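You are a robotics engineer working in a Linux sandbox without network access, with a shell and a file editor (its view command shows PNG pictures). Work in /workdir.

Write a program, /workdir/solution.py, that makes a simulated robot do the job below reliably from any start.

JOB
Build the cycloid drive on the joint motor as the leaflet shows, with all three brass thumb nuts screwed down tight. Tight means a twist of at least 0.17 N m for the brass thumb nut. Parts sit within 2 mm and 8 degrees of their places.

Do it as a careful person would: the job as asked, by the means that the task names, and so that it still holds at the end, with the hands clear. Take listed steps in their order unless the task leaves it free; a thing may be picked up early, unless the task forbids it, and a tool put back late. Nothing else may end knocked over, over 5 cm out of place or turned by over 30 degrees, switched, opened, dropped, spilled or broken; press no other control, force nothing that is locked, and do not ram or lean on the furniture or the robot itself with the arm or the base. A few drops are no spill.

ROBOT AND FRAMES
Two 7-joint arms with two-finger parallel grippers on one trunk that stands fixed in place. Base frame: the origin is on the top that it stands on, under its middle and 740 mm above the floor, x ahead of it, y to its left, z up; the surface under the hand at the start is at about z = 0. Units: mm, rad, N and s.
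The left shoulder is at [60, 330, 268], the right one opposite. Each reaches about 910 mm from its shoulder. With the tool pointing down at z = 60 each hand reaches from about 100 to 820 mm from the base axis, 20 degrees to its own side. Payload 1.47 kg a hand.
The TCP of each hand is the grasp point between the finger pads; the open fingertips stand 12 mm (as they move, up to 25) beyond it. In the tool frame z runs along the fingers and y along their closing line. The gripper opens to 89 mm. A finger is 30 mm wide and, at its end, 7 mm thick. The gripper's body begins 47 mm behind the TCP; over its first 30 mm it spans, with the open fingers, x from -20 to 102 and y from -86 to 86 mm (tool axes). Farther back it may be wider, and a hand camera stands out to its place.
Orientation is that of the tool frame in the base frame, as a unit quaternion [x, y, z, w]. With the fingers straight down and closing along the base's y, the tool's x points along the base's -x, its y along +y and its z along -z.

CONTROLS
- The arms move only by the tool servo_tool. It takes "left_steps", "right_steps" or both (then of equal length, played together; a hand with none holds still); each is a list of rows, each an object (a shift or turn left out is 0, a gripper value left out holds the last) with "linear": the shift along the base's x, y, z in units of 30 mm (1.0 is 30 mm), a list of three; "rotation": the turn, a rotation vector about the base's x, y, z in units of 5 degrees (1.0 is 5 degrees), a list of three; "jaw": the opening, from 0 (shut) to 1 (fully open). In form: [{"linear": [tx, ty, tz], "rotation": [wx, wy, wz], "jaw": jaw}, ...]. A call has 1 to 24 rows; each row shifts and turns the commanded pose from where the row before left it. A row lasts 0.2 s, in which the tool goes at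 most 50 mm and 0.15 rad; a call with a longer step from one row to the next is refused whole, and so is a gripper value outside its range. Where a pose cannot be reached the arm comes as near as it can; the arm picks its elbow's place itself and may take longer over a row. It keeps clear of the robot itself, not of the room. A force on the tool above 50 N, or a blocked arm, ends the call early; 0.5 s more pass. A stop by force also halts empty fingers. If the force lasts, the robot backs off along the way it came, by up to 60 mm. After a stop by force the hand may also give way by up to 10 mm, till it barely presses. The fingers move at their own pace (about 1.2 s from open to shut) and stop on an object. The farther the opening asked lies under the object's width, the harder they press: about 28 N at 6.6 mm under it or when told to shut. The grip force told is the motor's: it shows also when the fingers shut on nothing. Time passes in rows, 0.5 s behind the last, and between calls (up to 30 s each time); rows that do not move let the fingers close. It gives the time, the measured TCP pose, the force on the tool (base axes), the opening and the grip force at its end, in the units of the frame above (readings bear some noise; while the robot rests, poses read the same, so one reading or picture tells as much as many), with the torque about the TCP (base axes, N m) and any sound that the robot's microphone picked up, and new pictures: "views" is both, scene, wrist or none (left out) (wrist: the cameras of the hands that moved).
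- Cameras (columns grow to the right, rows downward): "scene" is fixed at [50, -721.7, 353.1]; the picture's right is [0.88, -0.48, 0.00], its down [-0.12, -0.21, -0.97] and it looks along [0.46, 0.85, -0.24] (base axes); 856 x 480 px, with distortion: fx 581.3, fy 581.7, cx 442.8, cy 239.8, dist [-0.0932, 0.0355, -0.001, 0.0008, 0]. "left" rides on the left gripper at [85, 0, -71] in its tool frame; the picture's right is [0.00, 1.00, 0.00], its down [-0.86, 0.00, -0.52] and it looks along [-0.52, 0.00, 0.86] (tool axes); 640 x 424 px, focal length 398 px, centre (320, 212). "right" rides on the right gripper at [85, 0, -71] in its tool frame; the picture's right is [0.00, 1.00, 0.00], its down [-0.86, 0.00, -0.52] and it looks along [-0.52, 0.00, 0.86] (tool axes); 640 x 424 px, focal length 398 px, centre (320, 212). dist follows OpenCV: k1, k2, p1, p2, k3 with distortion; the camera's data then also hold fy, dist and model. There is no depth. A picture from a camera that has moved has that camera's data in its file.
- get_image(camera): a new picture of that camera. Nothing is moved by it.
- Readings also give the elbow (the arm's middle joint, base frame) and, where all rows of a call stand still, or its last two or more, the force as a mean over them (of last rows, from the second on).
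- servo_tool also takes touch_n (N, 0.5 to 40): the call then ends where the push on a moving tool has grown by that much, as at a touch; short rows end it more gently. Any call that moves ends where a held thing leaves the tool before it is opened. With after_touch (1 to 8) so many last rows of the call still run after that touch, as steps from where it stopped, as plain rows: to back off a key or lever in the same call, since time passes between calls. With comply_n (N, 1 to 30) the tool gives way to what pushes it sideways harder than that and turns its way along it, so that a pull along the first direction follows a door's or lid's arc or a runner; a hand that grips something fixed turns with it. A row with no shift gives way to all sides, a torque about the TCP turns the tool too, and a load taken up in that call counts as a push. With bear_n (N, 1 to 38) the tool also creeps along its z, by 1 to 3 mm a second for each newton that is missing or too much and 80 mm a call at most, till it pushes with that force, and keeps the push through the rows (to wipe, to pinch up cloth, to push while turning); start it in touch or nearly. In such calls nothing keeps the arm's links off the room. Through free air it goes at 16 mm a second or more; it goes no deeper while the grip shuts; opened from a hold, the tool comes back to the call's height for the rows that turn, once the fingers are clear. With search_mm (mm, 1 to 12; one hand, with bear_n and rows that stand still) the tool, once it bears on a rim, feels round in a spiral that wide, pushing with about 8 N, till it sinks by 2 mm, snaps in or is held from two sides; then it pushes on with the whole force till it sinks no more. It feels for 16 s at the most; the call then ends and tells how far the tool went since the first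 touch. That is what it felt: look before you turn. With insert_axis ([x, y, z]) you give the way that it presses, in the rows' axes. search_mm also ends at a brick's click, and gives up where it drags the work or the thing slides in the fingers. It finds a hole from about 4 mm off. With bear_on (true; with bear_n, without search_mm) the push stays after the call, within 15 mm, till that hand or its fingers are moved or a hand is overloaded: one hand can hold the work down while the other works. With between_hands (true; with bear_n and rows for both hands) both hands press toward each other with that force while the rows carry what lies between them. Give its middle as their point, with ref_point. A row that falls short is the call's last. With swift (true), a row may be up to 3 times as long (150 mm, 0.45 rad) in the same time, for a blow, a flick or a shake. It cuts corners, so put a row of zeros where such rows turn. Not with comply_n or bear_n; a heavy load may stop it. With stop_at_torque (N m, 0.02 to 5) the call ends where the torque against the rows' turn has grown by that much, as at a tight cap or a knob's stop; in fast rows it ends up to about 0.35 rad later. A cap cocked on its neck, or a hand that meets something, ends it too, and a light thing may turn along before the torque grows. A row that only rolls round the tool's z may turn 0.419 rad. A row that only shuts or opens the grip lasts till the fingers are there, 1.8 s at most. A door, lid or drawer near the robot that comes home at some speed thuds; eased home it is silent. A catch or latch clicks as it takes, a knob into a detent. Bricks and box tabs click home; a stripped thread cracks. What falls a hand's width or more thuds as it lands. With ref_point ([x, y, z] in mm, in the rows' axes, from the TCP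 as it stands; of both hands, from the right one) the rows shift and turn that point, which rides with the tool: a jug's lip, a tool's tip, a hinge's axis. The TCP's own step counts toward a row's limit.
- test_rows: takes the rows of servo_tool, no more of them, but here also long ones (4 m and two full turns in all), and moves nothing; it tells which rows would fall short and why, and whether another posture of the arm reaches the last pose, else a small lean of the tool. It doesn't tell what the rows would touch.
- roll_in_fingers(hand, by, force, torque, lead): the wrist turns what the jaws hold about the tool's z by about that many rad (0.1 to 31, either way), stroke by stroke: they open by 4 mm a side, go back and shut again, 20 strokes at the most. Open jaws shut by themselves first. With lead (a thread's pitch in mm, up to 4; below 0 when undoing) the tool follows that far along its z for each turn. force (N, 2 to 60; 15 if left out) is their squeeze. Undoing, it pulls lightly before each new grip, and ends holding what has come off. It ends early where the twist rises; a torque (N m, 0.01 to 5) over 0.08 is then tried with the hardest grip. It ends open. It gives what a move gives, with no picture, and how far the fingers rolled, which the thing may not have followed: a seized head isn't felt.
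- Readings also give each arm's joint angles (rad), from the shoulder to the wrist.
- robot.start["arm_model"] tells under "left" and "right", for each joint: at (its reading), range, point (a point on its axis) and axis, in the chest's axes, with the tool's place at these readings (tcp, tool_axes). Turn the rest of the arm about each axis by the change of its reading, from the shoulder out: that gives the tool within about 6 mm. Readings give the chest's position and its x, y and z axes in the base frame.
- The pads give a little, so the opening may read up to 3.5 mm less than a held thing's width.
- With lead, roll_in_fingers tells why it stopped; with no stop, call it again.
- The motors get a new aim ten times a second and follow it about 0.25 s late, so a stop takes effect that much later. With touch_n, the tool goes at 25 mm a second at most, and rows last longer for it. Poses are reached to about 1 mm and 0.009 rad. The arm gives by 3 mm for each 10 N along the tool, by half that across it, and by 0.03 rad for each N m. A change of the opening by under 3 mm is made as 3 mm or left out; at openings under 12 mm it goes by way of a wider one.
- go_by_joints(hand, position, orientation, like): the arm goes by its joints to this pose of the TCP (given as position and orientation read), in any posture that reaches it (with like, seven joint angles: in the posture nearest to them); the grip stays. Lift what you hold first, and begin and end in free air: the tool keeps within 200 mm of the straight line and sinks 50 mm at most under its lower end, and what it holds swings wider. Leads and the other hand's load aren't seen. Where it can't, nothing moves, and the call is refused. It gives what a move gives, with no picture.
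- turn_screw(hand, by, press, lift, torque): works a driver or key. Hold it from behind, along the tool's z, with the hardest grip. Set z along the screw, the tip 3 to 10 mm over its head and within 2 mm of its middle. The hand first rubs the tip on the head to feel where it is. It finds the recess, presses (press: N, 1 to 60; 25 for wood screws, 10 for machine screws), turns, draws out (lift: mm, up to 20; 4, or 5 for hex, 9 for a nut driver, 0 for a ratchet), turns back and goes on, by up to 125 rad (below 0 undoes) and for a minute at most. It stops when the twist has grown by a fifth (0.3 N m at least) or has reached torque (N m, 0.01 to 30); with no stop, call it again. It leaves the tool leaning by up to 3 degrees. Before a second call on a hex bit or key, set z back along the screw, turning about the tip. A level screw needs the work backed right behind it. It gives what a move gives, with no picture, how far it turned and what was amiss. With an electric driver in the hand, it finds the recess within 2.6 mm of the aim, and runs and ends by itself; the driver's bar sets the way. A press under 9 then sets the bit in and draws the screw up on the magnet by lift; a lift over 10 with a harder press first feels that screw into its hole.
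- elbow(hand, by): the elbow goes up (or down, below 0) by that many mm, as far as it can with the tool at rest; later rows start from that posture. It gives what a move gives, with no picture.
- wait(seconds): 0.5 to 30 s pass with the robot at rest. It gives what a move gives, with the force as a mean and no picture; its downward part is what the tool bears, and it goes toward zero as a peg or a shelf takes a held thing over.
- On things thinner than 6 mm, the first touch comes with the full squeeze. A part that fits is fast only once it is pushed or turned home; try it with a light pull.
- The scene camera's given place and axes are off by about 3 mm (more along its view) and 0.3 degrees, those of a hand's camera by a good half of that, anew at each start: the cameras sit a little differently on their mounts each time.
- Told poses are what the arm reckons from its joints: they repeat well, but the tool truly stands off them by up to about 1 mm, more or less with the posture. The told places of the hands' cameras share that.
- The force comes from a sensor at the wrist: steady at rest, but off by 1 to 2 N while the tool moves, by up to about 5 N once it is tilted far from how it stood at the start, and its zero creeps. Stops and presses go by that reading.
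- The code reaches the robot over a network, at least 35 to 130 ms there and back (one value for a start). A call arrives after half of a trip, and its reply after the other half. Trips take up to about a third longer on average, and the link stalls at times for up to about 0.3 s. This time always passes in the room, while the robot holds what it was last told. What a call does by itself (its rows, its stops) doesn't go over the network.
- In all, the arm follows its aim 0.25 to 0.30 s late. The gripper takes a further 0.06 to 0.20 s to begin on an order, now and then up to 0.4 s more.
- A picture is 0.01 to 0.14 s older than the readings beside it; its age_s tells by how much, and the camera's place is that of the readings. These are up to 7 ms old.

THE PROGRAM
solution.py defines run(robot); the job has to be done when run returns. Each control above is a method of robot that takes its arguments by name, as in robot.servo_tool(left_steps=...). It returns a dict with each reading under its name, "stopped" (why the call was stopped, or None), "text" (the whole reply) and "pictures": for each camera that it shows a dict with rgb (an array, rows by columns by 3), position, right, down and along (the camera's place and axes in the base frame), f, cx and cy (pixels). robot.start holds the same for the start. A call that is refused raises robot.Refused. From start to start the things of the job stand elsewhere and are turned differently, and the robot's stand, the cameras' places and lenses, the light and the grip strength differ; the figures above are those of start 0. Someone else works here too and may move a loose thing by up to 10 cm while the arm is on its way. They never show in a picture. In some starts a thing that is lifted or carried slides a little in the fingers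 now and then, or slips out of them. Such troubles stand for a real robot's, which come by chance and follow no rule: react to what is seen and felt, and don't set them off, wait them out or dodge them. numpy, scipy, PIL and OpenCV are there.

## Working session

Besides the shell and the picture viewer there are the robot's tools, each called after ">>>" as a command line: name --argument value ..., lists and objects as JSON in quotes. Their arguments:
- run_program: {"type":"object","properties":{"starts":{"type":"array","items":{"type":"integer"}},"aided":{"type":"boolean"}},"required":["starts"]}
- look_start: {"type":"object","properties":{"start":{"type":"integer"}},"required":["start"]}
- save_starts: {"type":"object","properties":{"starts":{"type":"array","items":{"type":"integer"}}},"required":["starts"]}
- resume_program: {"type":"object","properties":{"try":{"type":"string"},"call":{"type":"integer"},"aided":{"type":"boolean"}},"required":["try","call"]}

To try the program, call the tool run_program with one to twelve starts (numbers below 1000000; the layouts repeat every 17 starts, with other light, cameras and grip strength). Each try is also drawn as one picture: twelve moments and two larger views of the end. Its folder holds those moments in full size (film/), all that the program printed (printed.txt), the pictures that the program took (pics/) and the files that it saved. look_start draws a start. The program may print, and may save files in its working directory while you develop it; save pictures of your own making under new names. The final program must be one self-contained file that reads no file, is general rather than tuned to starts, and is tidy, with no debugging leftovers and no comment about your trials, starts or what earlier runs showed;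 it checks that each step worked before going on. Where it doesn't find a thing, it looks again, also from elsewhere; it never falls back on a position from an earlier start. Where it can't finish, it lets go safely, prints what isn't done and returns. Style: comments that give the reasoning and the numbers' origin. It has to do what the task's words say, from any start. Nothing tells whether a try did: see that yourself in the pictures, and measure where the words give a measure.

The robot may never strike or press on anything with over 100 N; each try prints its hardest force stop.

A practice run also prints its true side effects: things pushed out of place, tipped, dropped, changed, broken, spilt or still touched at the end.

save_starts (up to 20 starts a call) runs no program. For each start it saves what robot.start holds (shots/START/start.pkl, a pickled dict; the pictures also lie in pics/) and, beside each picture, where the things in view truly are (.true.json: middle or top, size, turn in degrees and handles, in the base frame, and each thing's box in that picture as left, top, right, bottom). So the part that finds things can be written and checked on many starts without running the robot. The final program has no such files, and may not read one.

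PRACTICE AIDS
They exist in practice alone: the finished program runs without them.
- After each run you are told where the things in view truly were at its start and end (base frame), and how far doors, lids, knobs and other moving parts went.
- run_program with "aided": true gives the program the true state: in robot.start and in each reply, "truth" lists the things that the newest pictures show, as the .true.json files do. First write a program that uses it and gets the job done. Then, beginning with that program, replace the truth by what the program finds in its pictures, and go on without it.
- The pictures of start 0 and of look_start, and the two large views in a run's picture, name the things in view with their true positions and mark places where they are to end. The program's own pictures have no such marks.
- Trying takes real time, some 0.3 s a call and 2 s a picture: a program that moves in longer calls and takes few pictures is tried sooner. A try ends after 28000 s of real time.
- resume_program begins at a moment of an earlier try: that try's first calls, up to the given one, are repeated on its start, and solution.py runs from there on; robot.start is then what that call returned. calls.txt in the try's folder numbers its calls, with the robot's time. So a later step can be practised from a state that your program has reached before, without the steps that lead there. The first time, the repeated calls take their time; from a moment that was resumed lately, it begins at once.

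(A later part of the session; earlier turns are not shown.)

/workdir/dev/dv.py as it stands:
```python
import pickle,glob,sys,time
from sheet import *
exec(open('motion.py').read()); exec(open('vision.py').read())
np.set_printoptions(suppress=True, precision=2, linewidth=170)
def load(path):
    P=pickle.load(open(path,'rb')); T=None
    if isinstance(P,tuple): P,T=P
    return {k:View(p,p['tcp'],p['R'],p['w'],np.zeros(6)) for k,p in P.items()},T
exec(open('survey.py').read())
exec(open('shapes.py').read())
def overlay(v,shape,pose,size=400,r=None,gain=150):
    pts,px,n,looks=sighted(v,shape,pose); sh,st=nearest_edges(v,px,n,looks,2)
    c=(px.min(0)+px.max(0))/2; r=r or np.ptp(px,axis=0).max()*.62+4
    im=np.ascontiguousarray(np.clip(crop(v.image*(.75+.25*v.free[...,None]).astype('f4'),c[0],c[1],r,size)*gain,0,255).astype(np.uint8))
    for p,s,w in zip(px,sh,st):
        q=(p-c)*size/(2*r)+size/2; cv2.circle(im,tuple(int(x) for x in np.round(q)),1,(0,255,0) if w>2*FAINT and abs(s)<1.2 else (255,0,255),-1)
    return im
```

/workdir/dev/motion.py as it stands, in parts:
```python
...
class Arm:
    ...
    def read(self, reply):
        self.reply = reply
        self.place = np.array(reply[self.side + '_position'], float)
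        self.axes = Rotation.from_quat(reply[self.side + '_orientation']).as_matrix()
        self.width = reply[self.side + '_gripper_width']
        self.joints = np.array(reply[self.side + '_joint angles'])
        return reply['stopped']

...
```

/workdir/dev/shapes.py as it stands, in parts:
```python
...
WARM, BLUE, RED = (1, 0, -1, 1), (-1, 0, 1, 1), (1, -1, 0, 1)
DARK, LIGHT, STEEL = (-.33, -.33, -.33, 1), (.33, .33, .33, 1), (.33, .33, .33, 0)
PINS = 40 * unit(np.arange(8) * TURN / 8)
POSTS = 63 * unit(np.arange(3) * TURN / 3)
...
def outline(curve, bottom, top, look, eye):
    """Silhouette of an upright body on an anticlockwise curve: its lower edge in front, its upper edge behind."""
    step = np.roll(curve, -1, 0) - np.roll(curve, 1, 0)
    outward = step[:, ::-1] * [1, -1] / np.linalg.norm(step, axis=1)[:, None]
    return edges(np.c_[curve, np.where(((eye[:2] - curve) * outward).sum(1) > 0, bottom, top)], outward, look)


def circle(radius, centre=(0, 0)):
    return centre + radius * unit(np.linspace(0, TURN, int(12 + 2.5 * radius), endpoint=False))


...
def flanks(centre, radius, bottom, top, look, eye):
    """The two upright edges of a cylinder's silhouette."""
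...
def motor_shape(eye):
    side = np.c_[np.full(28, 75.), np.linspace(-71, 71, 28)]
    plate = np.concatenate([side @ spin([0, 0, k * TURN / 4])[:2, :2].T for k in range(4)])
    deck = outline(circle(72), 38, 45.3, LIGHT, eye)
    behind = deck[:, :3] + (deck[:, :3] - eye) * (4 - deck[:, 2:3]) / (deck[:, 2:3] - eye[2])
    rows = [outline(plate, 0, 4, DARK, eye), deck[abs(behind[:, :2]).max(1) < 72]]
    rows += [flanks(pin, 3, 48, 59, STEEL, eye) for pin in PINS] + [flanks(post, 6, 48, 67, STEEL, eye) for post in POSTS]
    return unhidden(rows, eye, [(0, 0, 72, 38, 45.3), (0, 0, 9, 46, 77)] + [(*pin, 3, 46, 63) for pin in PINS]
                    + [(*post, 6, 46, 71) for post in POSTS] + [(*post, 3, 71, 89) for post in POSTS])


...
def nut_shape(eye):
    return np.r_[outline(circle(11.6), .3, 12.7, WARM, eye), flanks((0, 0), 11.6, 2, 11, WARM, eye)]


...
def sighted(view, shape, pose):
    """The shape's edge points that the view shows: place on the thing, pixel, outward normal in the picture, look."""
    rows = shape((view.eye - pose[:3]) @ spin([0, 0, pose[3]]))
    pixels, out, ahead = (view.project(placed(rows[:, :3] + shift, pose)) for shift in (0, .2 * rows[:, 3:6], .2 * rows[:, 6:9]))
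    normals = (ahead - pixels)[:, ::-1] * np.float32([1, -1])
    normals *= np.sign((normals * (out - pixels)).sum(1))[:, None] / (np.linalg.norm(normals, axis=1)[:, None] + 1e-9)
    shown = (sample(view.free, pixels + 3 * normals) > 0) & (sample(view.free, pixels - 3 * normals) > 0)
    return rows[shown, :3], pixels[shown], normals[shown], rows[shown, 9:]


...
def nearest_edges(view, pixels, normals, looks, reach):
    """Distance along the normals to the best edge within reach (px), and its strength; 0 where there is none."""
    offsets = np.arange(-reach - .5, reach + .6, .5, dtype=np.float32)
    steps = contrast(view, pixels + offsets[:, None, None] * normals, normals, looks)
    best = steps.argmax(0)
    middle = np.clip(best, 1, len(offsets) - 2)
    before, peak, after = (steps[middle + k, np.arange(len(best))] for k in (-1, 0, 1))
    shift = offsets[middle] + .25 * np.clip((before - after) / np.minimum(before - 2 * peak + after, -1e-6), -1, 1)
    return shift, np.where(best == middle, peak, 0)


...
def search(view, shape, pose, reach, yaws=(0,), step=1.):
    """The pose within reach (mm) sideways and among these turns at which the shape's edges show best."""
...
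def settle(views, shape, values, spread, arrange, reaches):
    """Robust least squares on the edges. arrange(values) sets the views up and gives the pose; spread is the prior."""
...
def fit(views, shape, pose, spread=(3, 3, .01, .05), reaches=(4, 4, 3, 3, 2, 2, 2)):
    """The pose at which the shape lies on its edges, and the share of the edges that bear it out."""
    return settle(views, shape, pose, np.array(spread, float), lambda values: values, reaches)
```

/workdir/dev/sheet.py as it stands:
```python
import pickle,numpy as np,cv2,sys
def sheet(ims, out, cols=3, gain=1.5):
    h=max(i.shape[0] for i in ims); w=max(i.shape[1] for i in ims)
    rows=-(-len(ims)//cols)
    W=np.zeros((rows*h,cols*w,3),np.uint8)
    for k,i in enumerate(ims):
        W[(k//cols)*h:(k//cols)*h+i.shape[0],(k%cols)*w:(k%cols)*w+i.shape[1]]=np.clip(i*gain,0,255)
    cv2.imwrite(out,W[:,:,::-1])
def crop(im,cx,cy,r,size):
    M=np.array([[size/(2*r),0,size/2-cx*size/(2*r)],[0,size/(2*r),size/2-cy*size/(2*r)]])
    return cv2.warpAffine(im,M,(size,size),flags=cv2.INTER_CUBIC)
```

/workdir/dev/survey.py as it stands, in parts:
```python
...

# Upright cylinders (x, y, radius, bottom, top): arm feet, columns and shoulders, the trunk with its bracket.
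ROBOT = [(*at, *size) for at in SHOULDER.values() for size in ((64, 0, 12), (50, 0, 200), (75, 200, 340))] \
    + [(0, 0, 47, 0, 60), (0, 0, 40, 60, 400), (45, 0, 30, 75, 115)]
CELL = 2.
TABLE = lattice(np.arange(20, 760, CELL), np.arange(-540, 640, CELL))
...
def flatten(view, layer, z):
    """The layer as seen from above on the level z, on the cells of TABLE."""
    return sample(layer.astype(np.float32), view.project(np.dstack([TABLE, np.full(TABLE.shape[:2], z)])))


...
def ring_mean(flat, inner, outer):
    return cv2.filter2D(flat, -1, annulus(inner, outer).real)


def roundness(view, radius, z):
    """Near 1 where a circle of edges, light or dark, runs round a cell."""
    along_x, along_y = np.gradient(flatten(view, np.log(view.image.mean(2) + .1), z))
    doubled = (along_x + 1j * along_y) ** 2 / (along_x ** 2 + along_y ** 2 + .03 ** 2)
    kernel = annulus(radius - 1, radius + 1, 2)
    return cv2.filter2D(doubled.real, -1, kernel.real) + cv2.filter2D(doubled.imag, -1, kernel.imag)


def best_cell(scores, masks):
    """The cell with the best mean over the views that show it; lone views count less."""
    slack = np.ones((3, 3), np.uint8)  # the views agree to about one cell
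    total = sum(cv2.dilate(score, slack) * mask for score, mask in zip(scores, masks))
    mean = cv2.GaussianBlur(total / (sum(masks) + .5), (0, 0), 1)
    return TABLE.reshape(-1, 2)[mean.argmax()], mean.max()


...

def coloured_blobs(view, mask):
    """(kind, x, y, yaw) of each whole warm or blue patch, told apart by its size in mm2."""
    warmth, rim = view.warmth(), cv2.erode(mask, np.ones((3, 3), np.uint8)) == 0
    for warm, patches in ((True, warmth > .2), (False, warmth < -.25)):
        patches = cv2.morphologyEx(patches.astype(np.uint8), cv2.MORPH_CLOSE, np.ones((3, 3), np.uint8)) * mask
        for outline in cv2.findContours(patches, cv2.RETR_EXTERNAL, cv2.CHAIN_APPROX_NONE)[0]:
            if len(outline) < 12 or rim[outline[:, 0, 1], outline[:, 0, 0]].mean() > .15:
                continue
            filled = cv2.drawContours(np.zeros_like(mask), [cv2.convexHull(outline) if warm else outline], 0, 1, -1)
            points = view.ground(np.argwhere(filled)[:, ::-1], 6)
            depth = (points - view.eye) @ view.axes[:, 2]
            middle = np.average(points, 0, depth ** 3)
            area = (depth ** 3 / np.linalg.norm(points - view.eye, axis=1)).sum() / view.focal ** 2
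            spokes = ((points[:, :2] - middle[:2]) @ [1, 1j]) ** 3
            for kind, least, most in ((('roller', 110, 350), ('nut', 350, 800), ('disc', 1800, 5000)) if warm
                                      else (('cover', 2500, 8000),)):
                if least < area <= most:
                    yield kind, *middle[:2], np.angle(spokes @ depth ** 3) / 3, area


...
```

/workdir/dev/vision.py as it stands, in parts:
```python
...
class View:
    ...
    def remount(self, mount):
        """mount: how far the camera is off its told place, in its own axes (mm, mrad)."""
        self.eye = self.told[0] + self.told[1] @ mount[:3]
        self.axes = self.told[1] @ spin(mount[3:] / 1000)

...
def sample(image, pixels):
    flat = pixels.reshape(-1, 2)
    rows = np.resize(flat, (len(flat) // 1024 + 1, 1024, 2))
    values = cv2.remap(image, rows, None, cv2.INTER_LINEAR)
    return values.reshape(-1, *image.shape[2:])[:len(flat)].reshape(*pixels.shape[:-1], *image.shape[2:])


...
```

```bash
cd /workdir/dev && cat >> shapes.py <<'E'


def calibrate(views, motor):
    """The motor's pose and the camera's true mount, from views all round the motor."""
    def arrange(values):
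        for view in views:
            view.remount(values[4:])
        return values[:4]

    spread = np.array([10, 10, .001, .1, 2, 2, 2, 3, 3, 3])
    values, share = settle(views, motor_shape, np.r_[motor, np.zeros(6)], spread, arrange, (16, 12, 9, 7, 5, 4, 3, 3, 2, 2, 2, 2))
    return values[:4], values[4:], share
E
cat > t_fit.py <<'E'
exec(open('dv.py').read())
V,_=load('../runs/003_start0/P.pkl')
for ks in ([0,1,2],[3,4,5],[6,7,8],range(9)):
  for m0 in ([332,30,0,0],[338,26,0,.03]):
    t0=time.time(); m,H,s=calibrate([V[f'motor{k}'] for k in ks],np.array(m0,float)); print(m,H,round(s,2),round(time.time()-t0,2))
print([round(np.degrees(np.arctan2(v.hand[1][1,0],v.hand[1][0,0]))) for k,v in V.items() if 'motor' in k])
for v in V.values(): v.remount(H)
ims=[overlay(V['motor0'],motor_shape,m)]
for k,sh,c,yaws in [('disc',disc_shape,(332,-166),np.arange(0,.9,.06)),('cover',cover_shape,(453,-170),np.arange(0,2.1,.04)),('hub',hub_shape,(174,-219),np.arange(0,.9,.06)),('sb',small_bearing_shape,(266,-175),[0]),('lb',large_bearing_shape,(488,16),[0]),('nut',nut_shape,(198,-113),[0]),('roller',roller_shape,(425,188),[0])]:
    t0=time.time(); p=search(V[k+'0'],sh,np.array([c[0]+3,c[1]-4,0,0.]),10,yaws); t1=time.time()-t0
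    r=[fit([V[k+j] for j in js],sh,p,(3,3,zs,.05)) for js,zs in (('0',.01),('1',.01),('01',2))]
    print(k,p,round(t1,2),*[f'{a[0]} {a[1]:.2f}' for a in r])
    ims.append(overlay(V[k+'1'],sh,r[2][0]))
sheet(ims,'../pics/s.png',4,1)
E
python3 t_fit.py
```

```text
Traceback (most recent call last):
  File "/workdir/dev/t_fit.py", line 2, in <module>
    V,_=load('../runs/003_start0/P.pkl')
        ~~~~^^^^^^^^^^^^^^^^^^^^^^^^^^^^
  File "<string>", line 8, in load
KeyError: 'w'
```

View /workdir/pics/s.png

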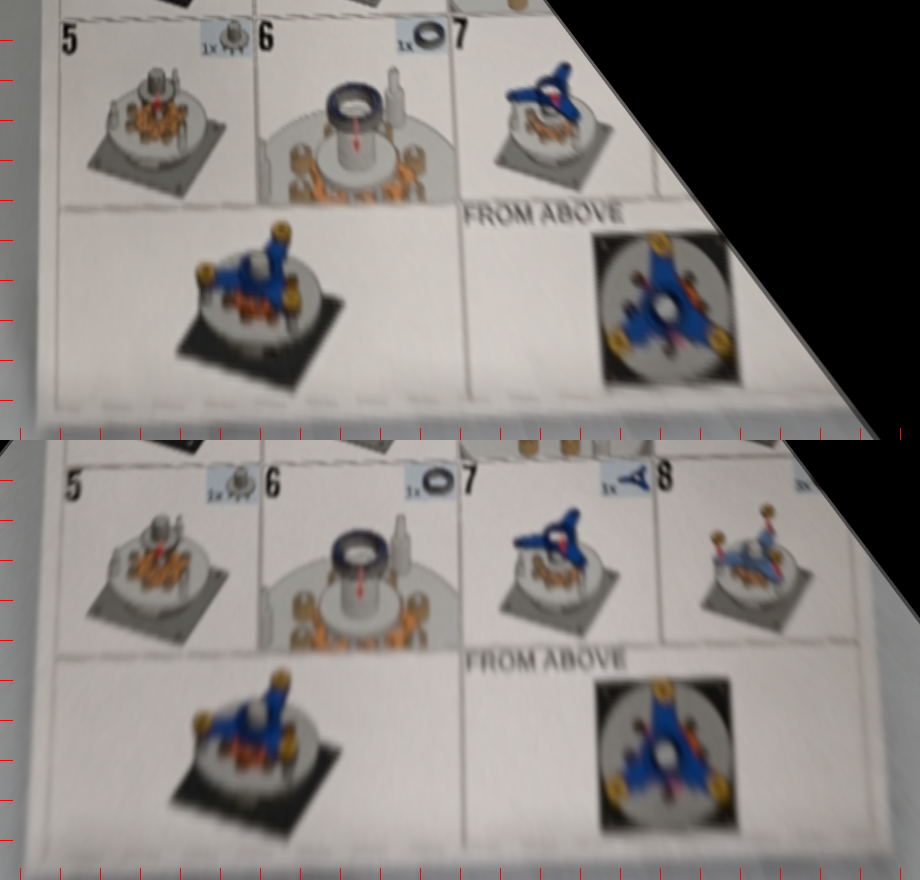

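```bash
cd /workdir/dev && sed -i "s/p\['w'\]/p.get('w',89)/" dv.py && python3 t_fit.py
```

```text
[334.47  29.28   0.     0.  ] [-0.53 -1.89 -1.36  2.42  0.56 -0.16] 0.7 0.12
[334.49  29.12   0.     0.  ] [-0.67 -1.87 -1.35  2.41  0.46 -0.09] 0.69 0.1
[334.48  29.73   0.     0.  ] [ 0.17 -1.44 -1.53  4.86 -0.5   0.31] 0.69 0.1
[334.6  29.6   0.    0. ] [ 0.06 -1.64 -1.54  4.54 -0.53  0.03] 0.7 0.13
[334.44  30.28  -0.    -0.  ] [ 0.78 -0.58 -1.18  9.53 -1.53  1.03] 0.78 0.09
[334.44  30.27  -0.    -0.  ] [ 0.79 -0.58 -1.18  9.51 -1.61  1.02] 0.78 0.09
[334.56  29.89   0.     0.  ] [ 0.27 -1.46 -1.35  4.45 -0.55 -0.09] 0.7 0.26
[334.56  29.9    0.     0.  ] [ 0.3  -1.46 -1.35  4.4  -0.75 -0.03] 0.7 0.26
[-180, 180, -180, -134, -90, -90, -90, -134, -153]Traceback (most recent call last):
  File "/workdir/dev/t_fit.py", line 10, in <module>
    t0=time.time(); p=search(V[k+'0'],sh,np.array([c[0]+3,c[1]-4,0,0.]),10,yaws); t1=time.time()-t0
                      ~~~~~~^^^^^^^^^^^^^^^^^^^^^^^^^^^^^^^^^^^^^^^^^^^^^^^^^^^^
  File "<string>", line 161, in search
  File "<string>", line 135, in contrast
  File "<string>", line 65, in sample
cv2.error: OpenCV(4.12.0) /io/opencv/modules/imgproc/src/imgwarp.cpp:1821: error: (-215:Assertion failed) ((map1.type() == CV_32FC2 || map1.type() == CV_16SC2) && map2.empty()) || (map1.type() == CV_32FC1 && map2.type() == CV_32FC1) in function 'remap'
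```

```bash
cd /workdir/dev && sed -i "s/    flat = pixels.reshape(-1, 2)/    flat = pixels.reshape(-1, 2).astype(np.float32)/" vision.py && python3 t_fit.py | tail -7
```

```text
disc [ 332.   -167.      0.      0.72] 0.14 [ 332.03 -167.2    -0.      0.75] 0.64 [ 332.02 -167.35   -0.      0.74] 0.40 [ 332.27 -167.18   -1.31    0.75] 0.82
cover [ 455. -170.    0.    0.] 0.45 [ 454.97 -169.94    0.      0.01] 0.61 [ 453.74 -170.03   -0.      0.01] 0.73 [ 454.8  -169.94   -1.1     0.01] 0.59
hub [ 174.   -218.      0.      0.72] 0.09 [ 173.61 -218.57   -0.      0.84] 0.68 [ 172.7  -218.74   -0.      0.72] 0.58 [ 173.69 -218.65   -1.26    0.73] 0.62
sb [ 265. -175.    0.    0.] 0.0 [ 265.26 -174.79   -0.      0.  ] 0.69 [ 264.88 -174.78   -0.      0.03] 0.72 [ 265.27 -174.8    -0.4     0.01] 0.73
lb [488.  17.   0.   0.] 0.01 [488.06  16.66   0.    -0.05] 0.73 [487.26  16.5   -0.     0.05] 0.69 [488.13  16.58  -0.82  -0.12] 0.77
nut [ 198. -113.    0.    0.] 0.0 [ 198.12 -113.09   -0.      0.01] 0.89 [ 196.71 -113.06   -0.      0.02] 0.54 [ 198.16 -113.06   -1.22   -0.  ] 0.73
roller [423. 189.   0.   0.] 0.0 [422.35 189.22  -0.     0.  ] 0.68 [422.68 189.14  -0.     0.  ] 0.68 [422.31 189.39   0.32   0.  ] 0.76
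```

View /workdir/pics/s.png

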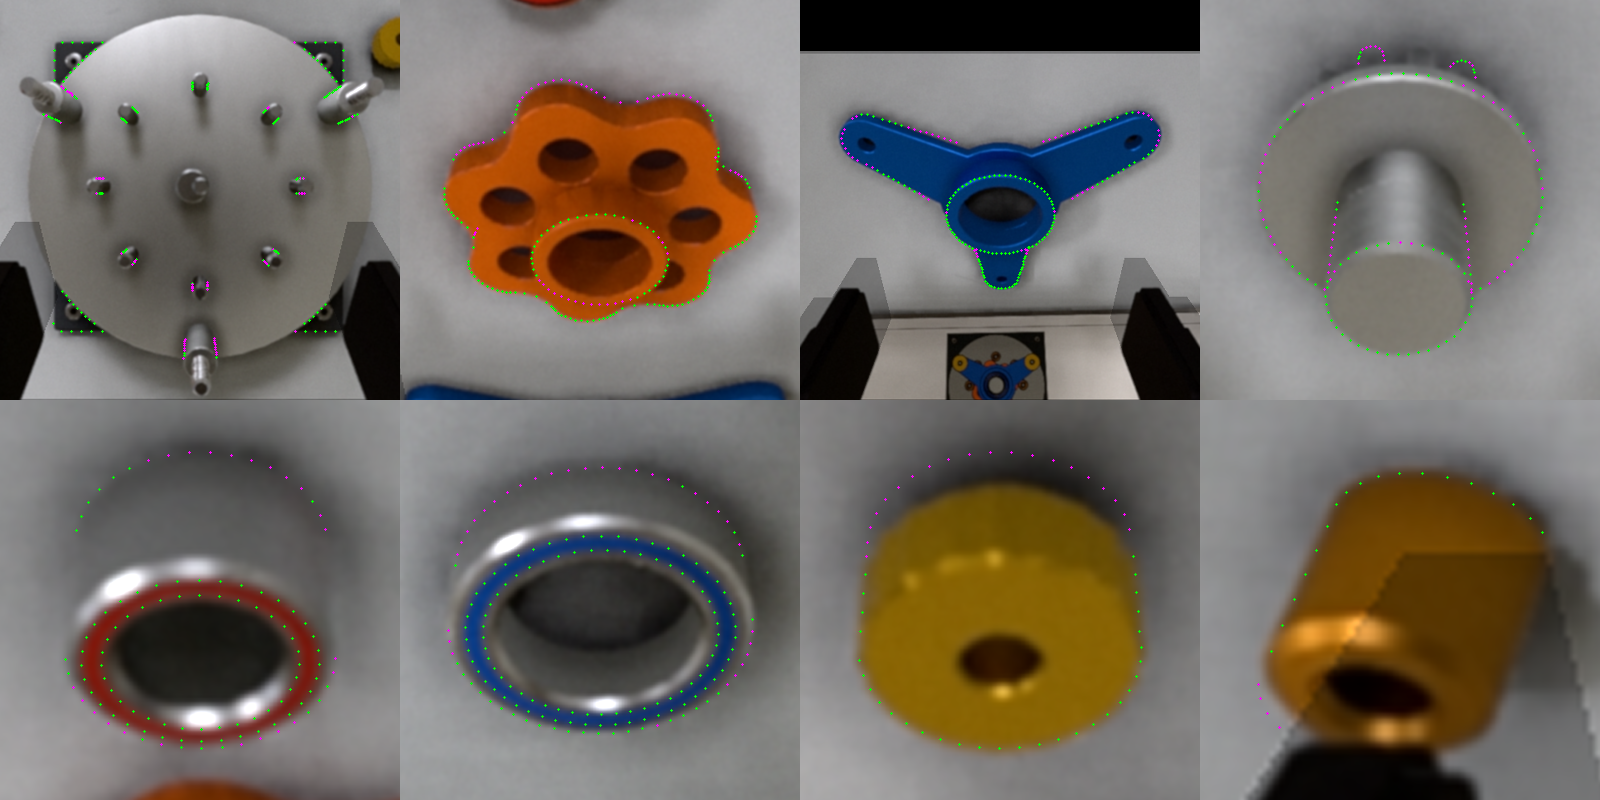

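```bash
cd /workdir/dev && cat > p1_base.py <<'E'
"""Builds the cycloid drive on the joint motor, in the leaflet's order.

The hand cameras survey the table and are calibrated on the motor. Each part is looked at from close by, gripped,
measured in the fingers, lowered by touch and checked in a picture. Lengths are in mm, angles in rad; the sizes of the
parts and of the gripper were measured in the hand cameras' pictures.
"""
from collections import namedtuple

import cv2
import numpy as np
from scipy.spatial.transform import Rotation

TURN = 2 * np.pi


class Trouble(Exception):
    """A step went wrong in a way that the program can't mend."""


def unit(angle):
    return np.stack([np.cos(angle), np.sin(angle)], -1)


def bearing(vector):
    return np.arctan2(vector[1], vector[0])


def wrap(angle, period=TURN):
    return (angle + period / 2) % period - period / 2


def spin(vector):
    return Rotation.from_rotvec(vector).as_matrix()


def lattice(*axes):
    return np.stack(np.meshgrid(*axes, indexing='ij'), -1)


def placed(points, pose):
    """Points of a thing that stands at pose (x, y, z, yaw), in the frame of that pose."""
    return points @ spin([0, 0, pose[3]]).T + pose[:3]


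def drum(x, y, radius, bottom, top):
    """Points round an upright cylinder."""
    angle, z = lattice(np.arange(16) * TURN / 16, np.linspace(bottom, top, 8)).reshape(-1, 2).T
    return np.c_[[x, y] + radius * unit(angle), z]


# ---------------------------------------------------------------- the robot's build

SHOULDER = {'left': np.array([60., 330.]), 'right': np.array([60., -330.])}
FULL_OPENING = 89.

# Upright cylinders (x, y, radius, bottom, top): the arms' feet, columns and shoulders, the trunk and its bracket.
ROBOT = [(*at, *size) for at in SHOULDER.values() for size in ((64, 0, 12), (50, 0, 200), (70, 200, 340))] \
    + [(0, 0, 47, 0, 60), (0, 0, 40, 60, 400), (45, 0, 30, 75, 115)]

# The hand frame is the tool frame turned over: x points to the camera's side and z up the wrist.
FLIP = np.diag([1., -1., -1.])
# Boxes (x0, x1, y0, y1, z0, z1) in the hand frame. A finger's count y from its pad and z from its tip.
FINGER = [(-15, 15, 0, 7, 0, 20), (-15, 15, 0, 12.5, 20, 43), (-16, 16, 0, 28, 43, 63), (-18, 18, 0, 44, 63, 95)]
BODY = [(-25, 32, -54, 54, 43, 150), (-56, -25, -35, 35, 78, 118), (30, 103, -24, 24, 59, 85),
        (103, 116, -24, 24, 70, 97), (-40, 40, -40, 40, 150, 280)]


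def tip_reach(opening):
    """How far the fingertips stand beyond the TCP; the fingers swing back as they open."""
    return np.interp(opening, [30, 45, 60, 89], [25.1, 23.7, 21, 12.3])


def finger_boxes(opening):
    return [(x0, x1, *sorted(side * (opening / 2 + np.array([y0, y1]))), z0 - tip_reach(opening), z1 - tip_reach(opening))
            for x0, x1, y0, y1, z0, z1 in FINGER for side in (-1, 1)]


def hand_points(opening):
    """Points on the hand's surface: close together on the fingers, which pass between pins, sparse elsewhere."""
    points = []
    for box in finger_boxes(opening) + BODY:
        low, high = np.array(box[::2], float), np.array(box[1::2], float)
        counts = np.ceil((high - low) / ([3.5, 3.5, 10] if low[2] < 10 else 18)).astype(int) + 1
        block = lattice(*map(np.linspace, low, high, counts)).reshape(-1, 3)
        points.append(block[((block == low) | (block == high)).any(1)])
    return np.concatenate(points)


def attitude(yaw, lean=0.):
    """Hand axes with the camera on the side that yaw points to; a lean above 0 lifts that side."""
    return spin([0, 0, yaw]) @ spin([0, -lean, 0])
E
cat > p2_view.py <<'E'


# ---------------------------------------------------------------- pictures

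class View:
    """A picture of a hand camera, scaled so that the grey table reads 1 in all three colours."""

    def __init__(self, picture, place, axes, opening, mount):
        rgb = picture['rgb'].astype(np.float32)
        plain = (np.ptp(rgb, axis=2) < .25 * rgb.max(2)) & (rgb.min(2) > 30)
        grey = np.median(rgb[plain][::7], 0) if plain.mean() > .02 else rgb.mean() + 1
        self.image = cv2.GaussianBlur(rgb / grey, (0, 0), .6)
        self.focal, self.centre = picture['f'], np.array([picture['cx'], picture['cy']]) - .5
        u, _, vt = np.linalg.svd(np.stack([picture[key] for key in ('right', 'down', 'along')], 1))
        self.told = np.array(picture['position'], float), u @ vt
        self.hand = place, axes
        self.remount(mount)
        self.free = np.zeros(rgb.shape[:2], np.uint8)
        self.free[3:-3, 3:-3] = 1
        for box in finger_boxes(opening)[:6]:
            self.block(place + lattice(box[:2], box[2:4], box[4:]).reshape(-1, 3) @ axes.T, self.free)

    def remount(self, mount):
        """mount: how far the camera is off its told place, in its own axes (mm, mrad)."""
        self.eye = self.told[0] + self.told[1] @ mount[:3]
        self.axes = self.told[1] @ spin(mount[3:] / 1000)

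    def in_hand(self):
        """Goes over to the hand frame, in which a held part stands still."""
        place, axes = self.hand
        self.eye, self.axes = (self.eye - place) @ axes, axes.T @ self.axes
        return self

    def project(self, points):
        seen = (points - self.eye) @ self.axes
        return seen[..., :2] / np.maximum(seen[..., 2:], 1.) * self.focal + self.centre

    def ground(self, pixels, z):
        rays = np.c_[(pixels - self.centre) / self.focal, np.ones(len(pixels))] @ self.axes.T
        return self.eye + rays * (z - self.eye[2]) / np.minimum(rays[:, 2:], -.05)

    def block(self, corners, mask):
        """Clears from the mask what lies behind the convex body with these corners."""
        corners = corners[(corners - self.eye) @ self.axes[:, 2] > 15]
        if len(corners) > 2:
            cv2.fillConvexPoly(mask, cv2.convexHull(self.project(corners).round().astype(np.int32)), 0)

    def warmth(self):
        """About 0.5 on bronze, brass and orange, 0 on grey, -0.5 on blue, whatever the shade."""
        return (self.image[..., 0] - self.image[..., 2]) / (self.image.sum(2) + .25)


def sample(image, pixels):
    flat = pixels.reshape(-1, 2).astype(np.float32)
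    rows = np.resize(flat, (len(flat) // 1024 + 1, 1024, 2))  # remap takes no very long rows
    values = cv2.remap(image, rows, None, cv2.INTER_LINEAR)
    return values.reshape(-1, *image.shape[2:])[:len(flat)].reshape(*pixels.shape[:-1], *image.shape[2:])
E
python3 - <<'E'
s=open('shapes.py').read()
s=s.replace("""    rows = [outline(plate, 0, 4, DARK, eye), deck[abs(behind[:, :2]).max(1) < 72]]
""","""    beyond = abs(behind[:, :2]).max(1) - 75
    deck[beyond > 0, 9:] = STEEL
    rows = [outline(plate, 0, 4, DARK, eye), deck[abs(beyond) > 3]]
""")
s=s.replace("np.r_[outline(circle(11.6), .3, 12.7, WARM, eye), flanks((0, 0), 11.6, 2, 11, WARM, eye)]","np.r_[outline(circle(11.6), 4, 13, WARM, eye), flanks((0, 0), 11.6, 5, 12, WARM, eye)]")
s=s.replace("reach + .6, .5, dtype=np.float32)","reach + .6, .5)").replace("np.float32([1, -1])","[1, -1]")
s+='''

# shape: its edges; solids: cylinders that hold it; width: where it is gripped; tips: the fingertips' height on it;
# period: the turn after which it looks the same; entry and seat: the height of its underside where it first has to
# fit and where it rests.
Kind = namedtuple('Kind', 'shape solids width tips period entry seat')
COVER_SOLIDS = [(0, 0, 24.5, 0, 18)] + [(*(post * at / 63), radius, 0, 6) for post in POSTS
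                                        for at, radius in ((32, 16), (48, 13.5), (63, 10.5))]
KINDS = {
    'roller': Kind(roller_shape, [(0, 0, 7, 0, 14)], 14, 2.5, 0, 63, 46),
    'small bearing': Kind(small_bearing_shape, [(0, 0, 11, 0, 14)], 22, 3, 0, 60, 46),
    'disc': Kind(disc_shape, [(0, 0, 36, 0, 8), (0, 0, 15, 0, 18)], 30, 10, TURN / 7, 60, 46),
    'hub': Kind(hub_shape, [(0, 0, 27, 0, 21), (0, 0, 12, 0, 50)], 24, 30, TURN / 7, 64, 48),
    'large bearing': Kind(large_bearing_shape, [(0, 0, 18.5, 0, 10)], 37, 2, 0, 98, 69),
    'cover': Kind(cover_shape, COVER_SOLIDS, 49, 8.5, TURN / 3, 89, 71),
    'nut': Kind(nut_shape, [(0, 0, 12, 0, 13)], 23.5, 3, 0, 89, 82.3),
}
MOTOR_SOLIDS = [(0, 0, 75, 0, 4), (0, 0, 72, 0, 46), (0, 0, 9.5, 46, 60), (0, 0, 3, 46, 77)] \\
    + [(x, y, 25, 0, 7) for x in (-58, 58) for y in (-58, 58)] + [(*pin, 3, 46, 63) for pin in PINS] \\
    + [(*post, radius, 46, top) for post in POSTS for radius, top in ((6, 71), (3, 89))]


def solids_at(solids, pose):
    solids = np.array(solids, float)
    base = placed(solids[:, [0, 1, 3]], pose)
    return np.c_[base[:, :2], solids[:, 2], base[:, 2], solids[:, 4] + pose[2]]


def locate(view, name, pose, reach, spread=(3, 3, .01, .05), swing=0.):
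    """Searches for a part round this pose, turned by up to swing, and fits it. Gives its pose and the edges' share."""
    kind = KINDS[name]
    yaws = np.linspace(-swing, swing, 2 * int(swing / .05) + 1) if kind.period else [0]
    return fit([view], kind.shape, search(view, kind.shape, pose, reach, yaws), spread)
'''
open('p3_shapes.py','w').write(s)
s=open('survey.py').read()
i=s.index('# Upright cylinders'); j=s.index('CELL = 2.')
s=s[:i]+s[j:]
i=s.index('def coloured_blobs')
s=s[:i]+'''def coloured_patches(view, mask):
    """(name, x, y, yaw) of each whole warm or blue patch, told apart by its cross-section in mm2."""
    warmth, rim = view.warmth(), cv2.erode(mask, np.ones((3, 3), np.uint8)) == 0
    for colour, sizes in ((warmth > .2, (('roller', 100, 330), ('nut', 330, 800), ('disc', 1800, 5000))),
                          (warmth < -.25, (('cover', 2500, 8000),))):
        patches = cv2.morphologyEx(colour.astype(np.uint8), cv2.MORPH_CLOSE, np.ones((3, 3), np.uint8)) * mask
        for contour in cv2.findContours(patches, cv2.RETR_EXTERNAL, cv2.CHAIN_APPROX_NONE)[0]:
            if len(contour) < 12 or rim[contour[:, 0, 1], contour[:, 0, 0]].mean() > .15:
                continue
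            whole = contour if len(sizes) == 1 else cv2.convexHull(contour)  # the hull bridges glare on metal
            filled = cv2.drawContours(np.zeros_like(mask), [whole], 0, 1, -1)
            points = view.ground(np.argwhere(filled)[:, ::-1], 6)
            size = ((points - view.eye) @ view.axes[:, 2]) ** 3
            middle = np.average(points, 0, size)
            area = (size / np.linalg.norm(points - view.eye, axis=1)).sum() / view.focal ** 2
            spokes = ((points[:, :2] - middle[:2]) @ [1, 1j]) ** 3 @ size
            for name, least, most in sizes:
                if least < area <= most and patches[filled > 0].mean() > .45:
                    yield name, *middle[:2], np.angle(spokes) / 3


def seal(view, look, radius, z):
    """How much more of its colour the ring of a bearing's seal has than the steel inside and outside it."""
    flat = flatten(view, view.image @ np.float32(look[:3]) / (view.image.sum(2) + .5), z)
    steel = np.maximum(ring_mean(flat, 0, radius - 3), ring_mean(flat, radius + 3, radius + 6))
    return ring_mean(flat, radius - 1, radius + 1) - steel


STEEL_SCORES = {
    'hub': lambda view: roundness(view, 27, 21) + roundness(view, 12, 50),
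    'large bearing': lambda view: roundness(view, 18.5, 7) + roundness(view, 12, 10) + 5 * seal(view, BLUE, 15.2, 10),
    'small bearing': lambda view: roundness(view, 11, 9) + roundness(view, 6.5, 14) + 5 * seal(view, RED, 8.8, 14),
}


class Part:
    def __init__(self, name, pose):
        self.name, self.pose, self.kind = name, np.array(pose, float), KINDS[name]

    def solids(self):
        return solids_at(self.kind.solids, self.pose)


def find_parts(views, masks, wanted, zone):
    """The likeliest places within the zone (a mask of TABLE's cells) for as many parts of each name as wanted."""
    parts, zone = [], zone.copy()

    def accept(name, x, y, yaw=0.):
        parts.append(Part(name, [x, y, 0, yaw]))
        for *centre, radius, _, _ in parts[-1].solids():
            zone[np.linalg.norm(TABLE - centre, axis=2) < radius + 7] = False

    patches = [patch for view, mask in zip(views, masks) for patch in coloured_patches(view, mask)]
    for name in ('cover', 'disc', 'nut', 'roller'):
        votes = np.array([patch[1:] for patch in patches if patch[0] == name]).reshape(-1, 3)
        for _ in range(wanted[name]):
            cells = ((votes[:, :2] - TABLE[0, 0]) / CELL).round()
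            votes = votes[sample(zone.astype(np.uint8), cells[:, ::-1]) > 0]
            if len(votes):
                near = np.linalg.norm(votes[:, None, :2] - votes[:, :2], axis=2) < 10
                group = votes[near[near.sum(1).argmax()]]
                accept(name, *np.median(group[:, :2], 0), bearing(unit(3 * group[:, 2]).sum(0)) / 3)
    for name, score in STEEL_SCORES.items():
        if wanted[name]:
            _, _, radius, _, top = KINDS[name].solids[0]
            shown = [(ring_mean(flatten(view, mask, top), 0, radius) > .9) * zone.astype(np.float32) for view, mask in zip(views, masks)]
            place, quality = best_cell([score(view) for view in views], shown)
            if quality > .4:
                accept(name, *place)
    return parts
'''
open('p4_survey.py','w').write(s)
E
cat > p5_arm.py <<'E'


# ---------------------------------------------------------------- moving an arm

class Arm:
    """One arm. A pose is (x, y, z, yaw, lean) of its hand frame, with the yaw not wrapped: joint 7 has its ends."""

    def __init__(self, robot, side):
        self.robot, self.side, self.shoulder = robot, side, SHOULDER[side]
        self.mount, self.motor = np.zeros(6), None
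        self.read(robot.start)
        self.aim = self.place, self.axes

    def read(self, reply):
        self.reply = reply
        self.place = np.array(reply[self.side + '_position'], float)
        self.axes = Rotation.from_quat(reply[self.side + '_orientation']).as_matrix() @ FLIP
        self.opening = reply[self.side + '_gripper_width']
        return reply['stopped']

    def call(self, control, **arguments):
        """A control that moves the arm by itself, after which rows count from where the tool stands."""
        stopped = self.read(control(**arguments))
        self.aim = self.place, self.axes
        return stopped

    def outward(self, place):
        """The yaw that puts the camera on the far side from the shoulder: the middle of joint 7's range."""
        return bearing(place[:2] - self.shoulder)

    def pose(self):
        place, axes = self.aim
        roll = self.reply[self.side + '_joint angles'][6] * (1 if self.side == 'left' else -1)
        about = self.outward(place) + roll
        return np.r_[place, about + wrap(bearing(axes[:, 1]) - TURN / 4 - about), np.arctan2(axes[2, 0], axes[2, 2])]

    def arc(self, start, goal, step=40., turn=.13):
        """Poses from start to goal that swing round the shoulder, so that the arm never folds up on the way."""
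        first, last = (np.r_[np.hypot(*(pose[:2] - self.shoulder)), self.outward(pose), pose[2:]] for pose in (start, goal))
        change = last - first
        length = np.linalg.norm(change[:3] * [1, max(first[0], last[0]), 1])
        count = int(np.ceil(max(length / step, np.hypot(*change[3:]) / turn, 1)))
        way = first + np.arange(1, count + 1)[:, None] / count * change
        return list(np.c_[self.shoulder + way[:, :1] * unit(way[:, 1]), way[:, 2:]])

    def through(self, stops, **steps):
        stops = [self.pose(), *stops]
        return [pose for start, goal in zip(stops, stops[1:]) for pose in self.arc(start, goal, **steps)]

    def rows(self, frames):
        frames = [self.aim, *frames]
        return [{'linear': list((place - before) / 30),
                 'rotation': list(Rotation.from_matrix(axes @ turned.T).as_rotvec(degrees=True) / 5)}
                for (before, turned), (place, axes) in zip(frames, frames[1:])]

    def reaches(self, stops):
        for step in (80, 160, 400):  # test_rows takes 24 rows
            way = self.through(stops, step=step, turn=step / 200)
            if len(way) <= 24:
                rows = self.rows([(pose[:3], attitude(*pose[3:])) for pose in way])
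                return 'every row is in reach' in self.robot.test_rows(**{self.side + '_steps': rows})['text']
        return False

    def play(self, frames, opening=None, **options):
        """Moves through (place, axes) frames. Gives why it stopped on the way, or None."""
        for first in range(0, len(frames), 24):
            rows = self.rows(frames[first:first + 24])
            if opening is not None:
                rows[0]['jaw'] = opening / FULL_OPENING
            stopped = self.read(self.robot.servo_tool(**{self.side + '_steps': rows}, **options))
            self.aim = frames[first + len(rows) - 1]
            if stopped or np.linalg.norm(self.place - self.aim[0]) > 5:
                self.aim = self.place, self.axes
                return stopped or 'the arm fell short'
        return None

    def go(self, stops, opening=None, step=40., **options):
        return self.play([(pose[:3], attitude(*pose[3:])) for pose in self.through(stops, step=step)], opening, **options)

    def shift(self, by, turn=(0, 0, 0), step=20., **options):
        """A straight move from the commanded pose."""
        count = int(np.ceil(max(np.linalg.norm(by) / step, np.linalg.norm(turn) / .1, 1)))
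        return self.play([(self.aim[0] + share * np.array(by), spin(share * np.array(turn)) @ self.aim[1])
                          for share in np.arange(1, count + 1) / count], **options)

    def home_in(self, goal):
        """Rows reach a pose only to about 1 mm, but the readings show what is left, so it is added to the aim."""
        for _ in range(5):
            off, turn = goal[:3] - self.place, Rotation.from_matrix(attitude(*goal[3:]) @ self.axes.T).as_rotvec()
            if np.hypot(*off[:2]) < .3 and abs(turn[2]) < .004:
                return
            self.shift(off, turn)

    def jaws(self, opening):
        self.read(self.robot.servo_tool(**{self.side + '_steps': [{'jaw': opening / FULL_OPENING}]}))

    def look(self):
        picture = self.robot.get_image(camera=self.side)['pictures'][self.side]
        return View(picture, self.place, self.axes, self.opening, self.mount)
E
rm shapes.py survey.py vision.py motion.py
```

```text
(no output)
```

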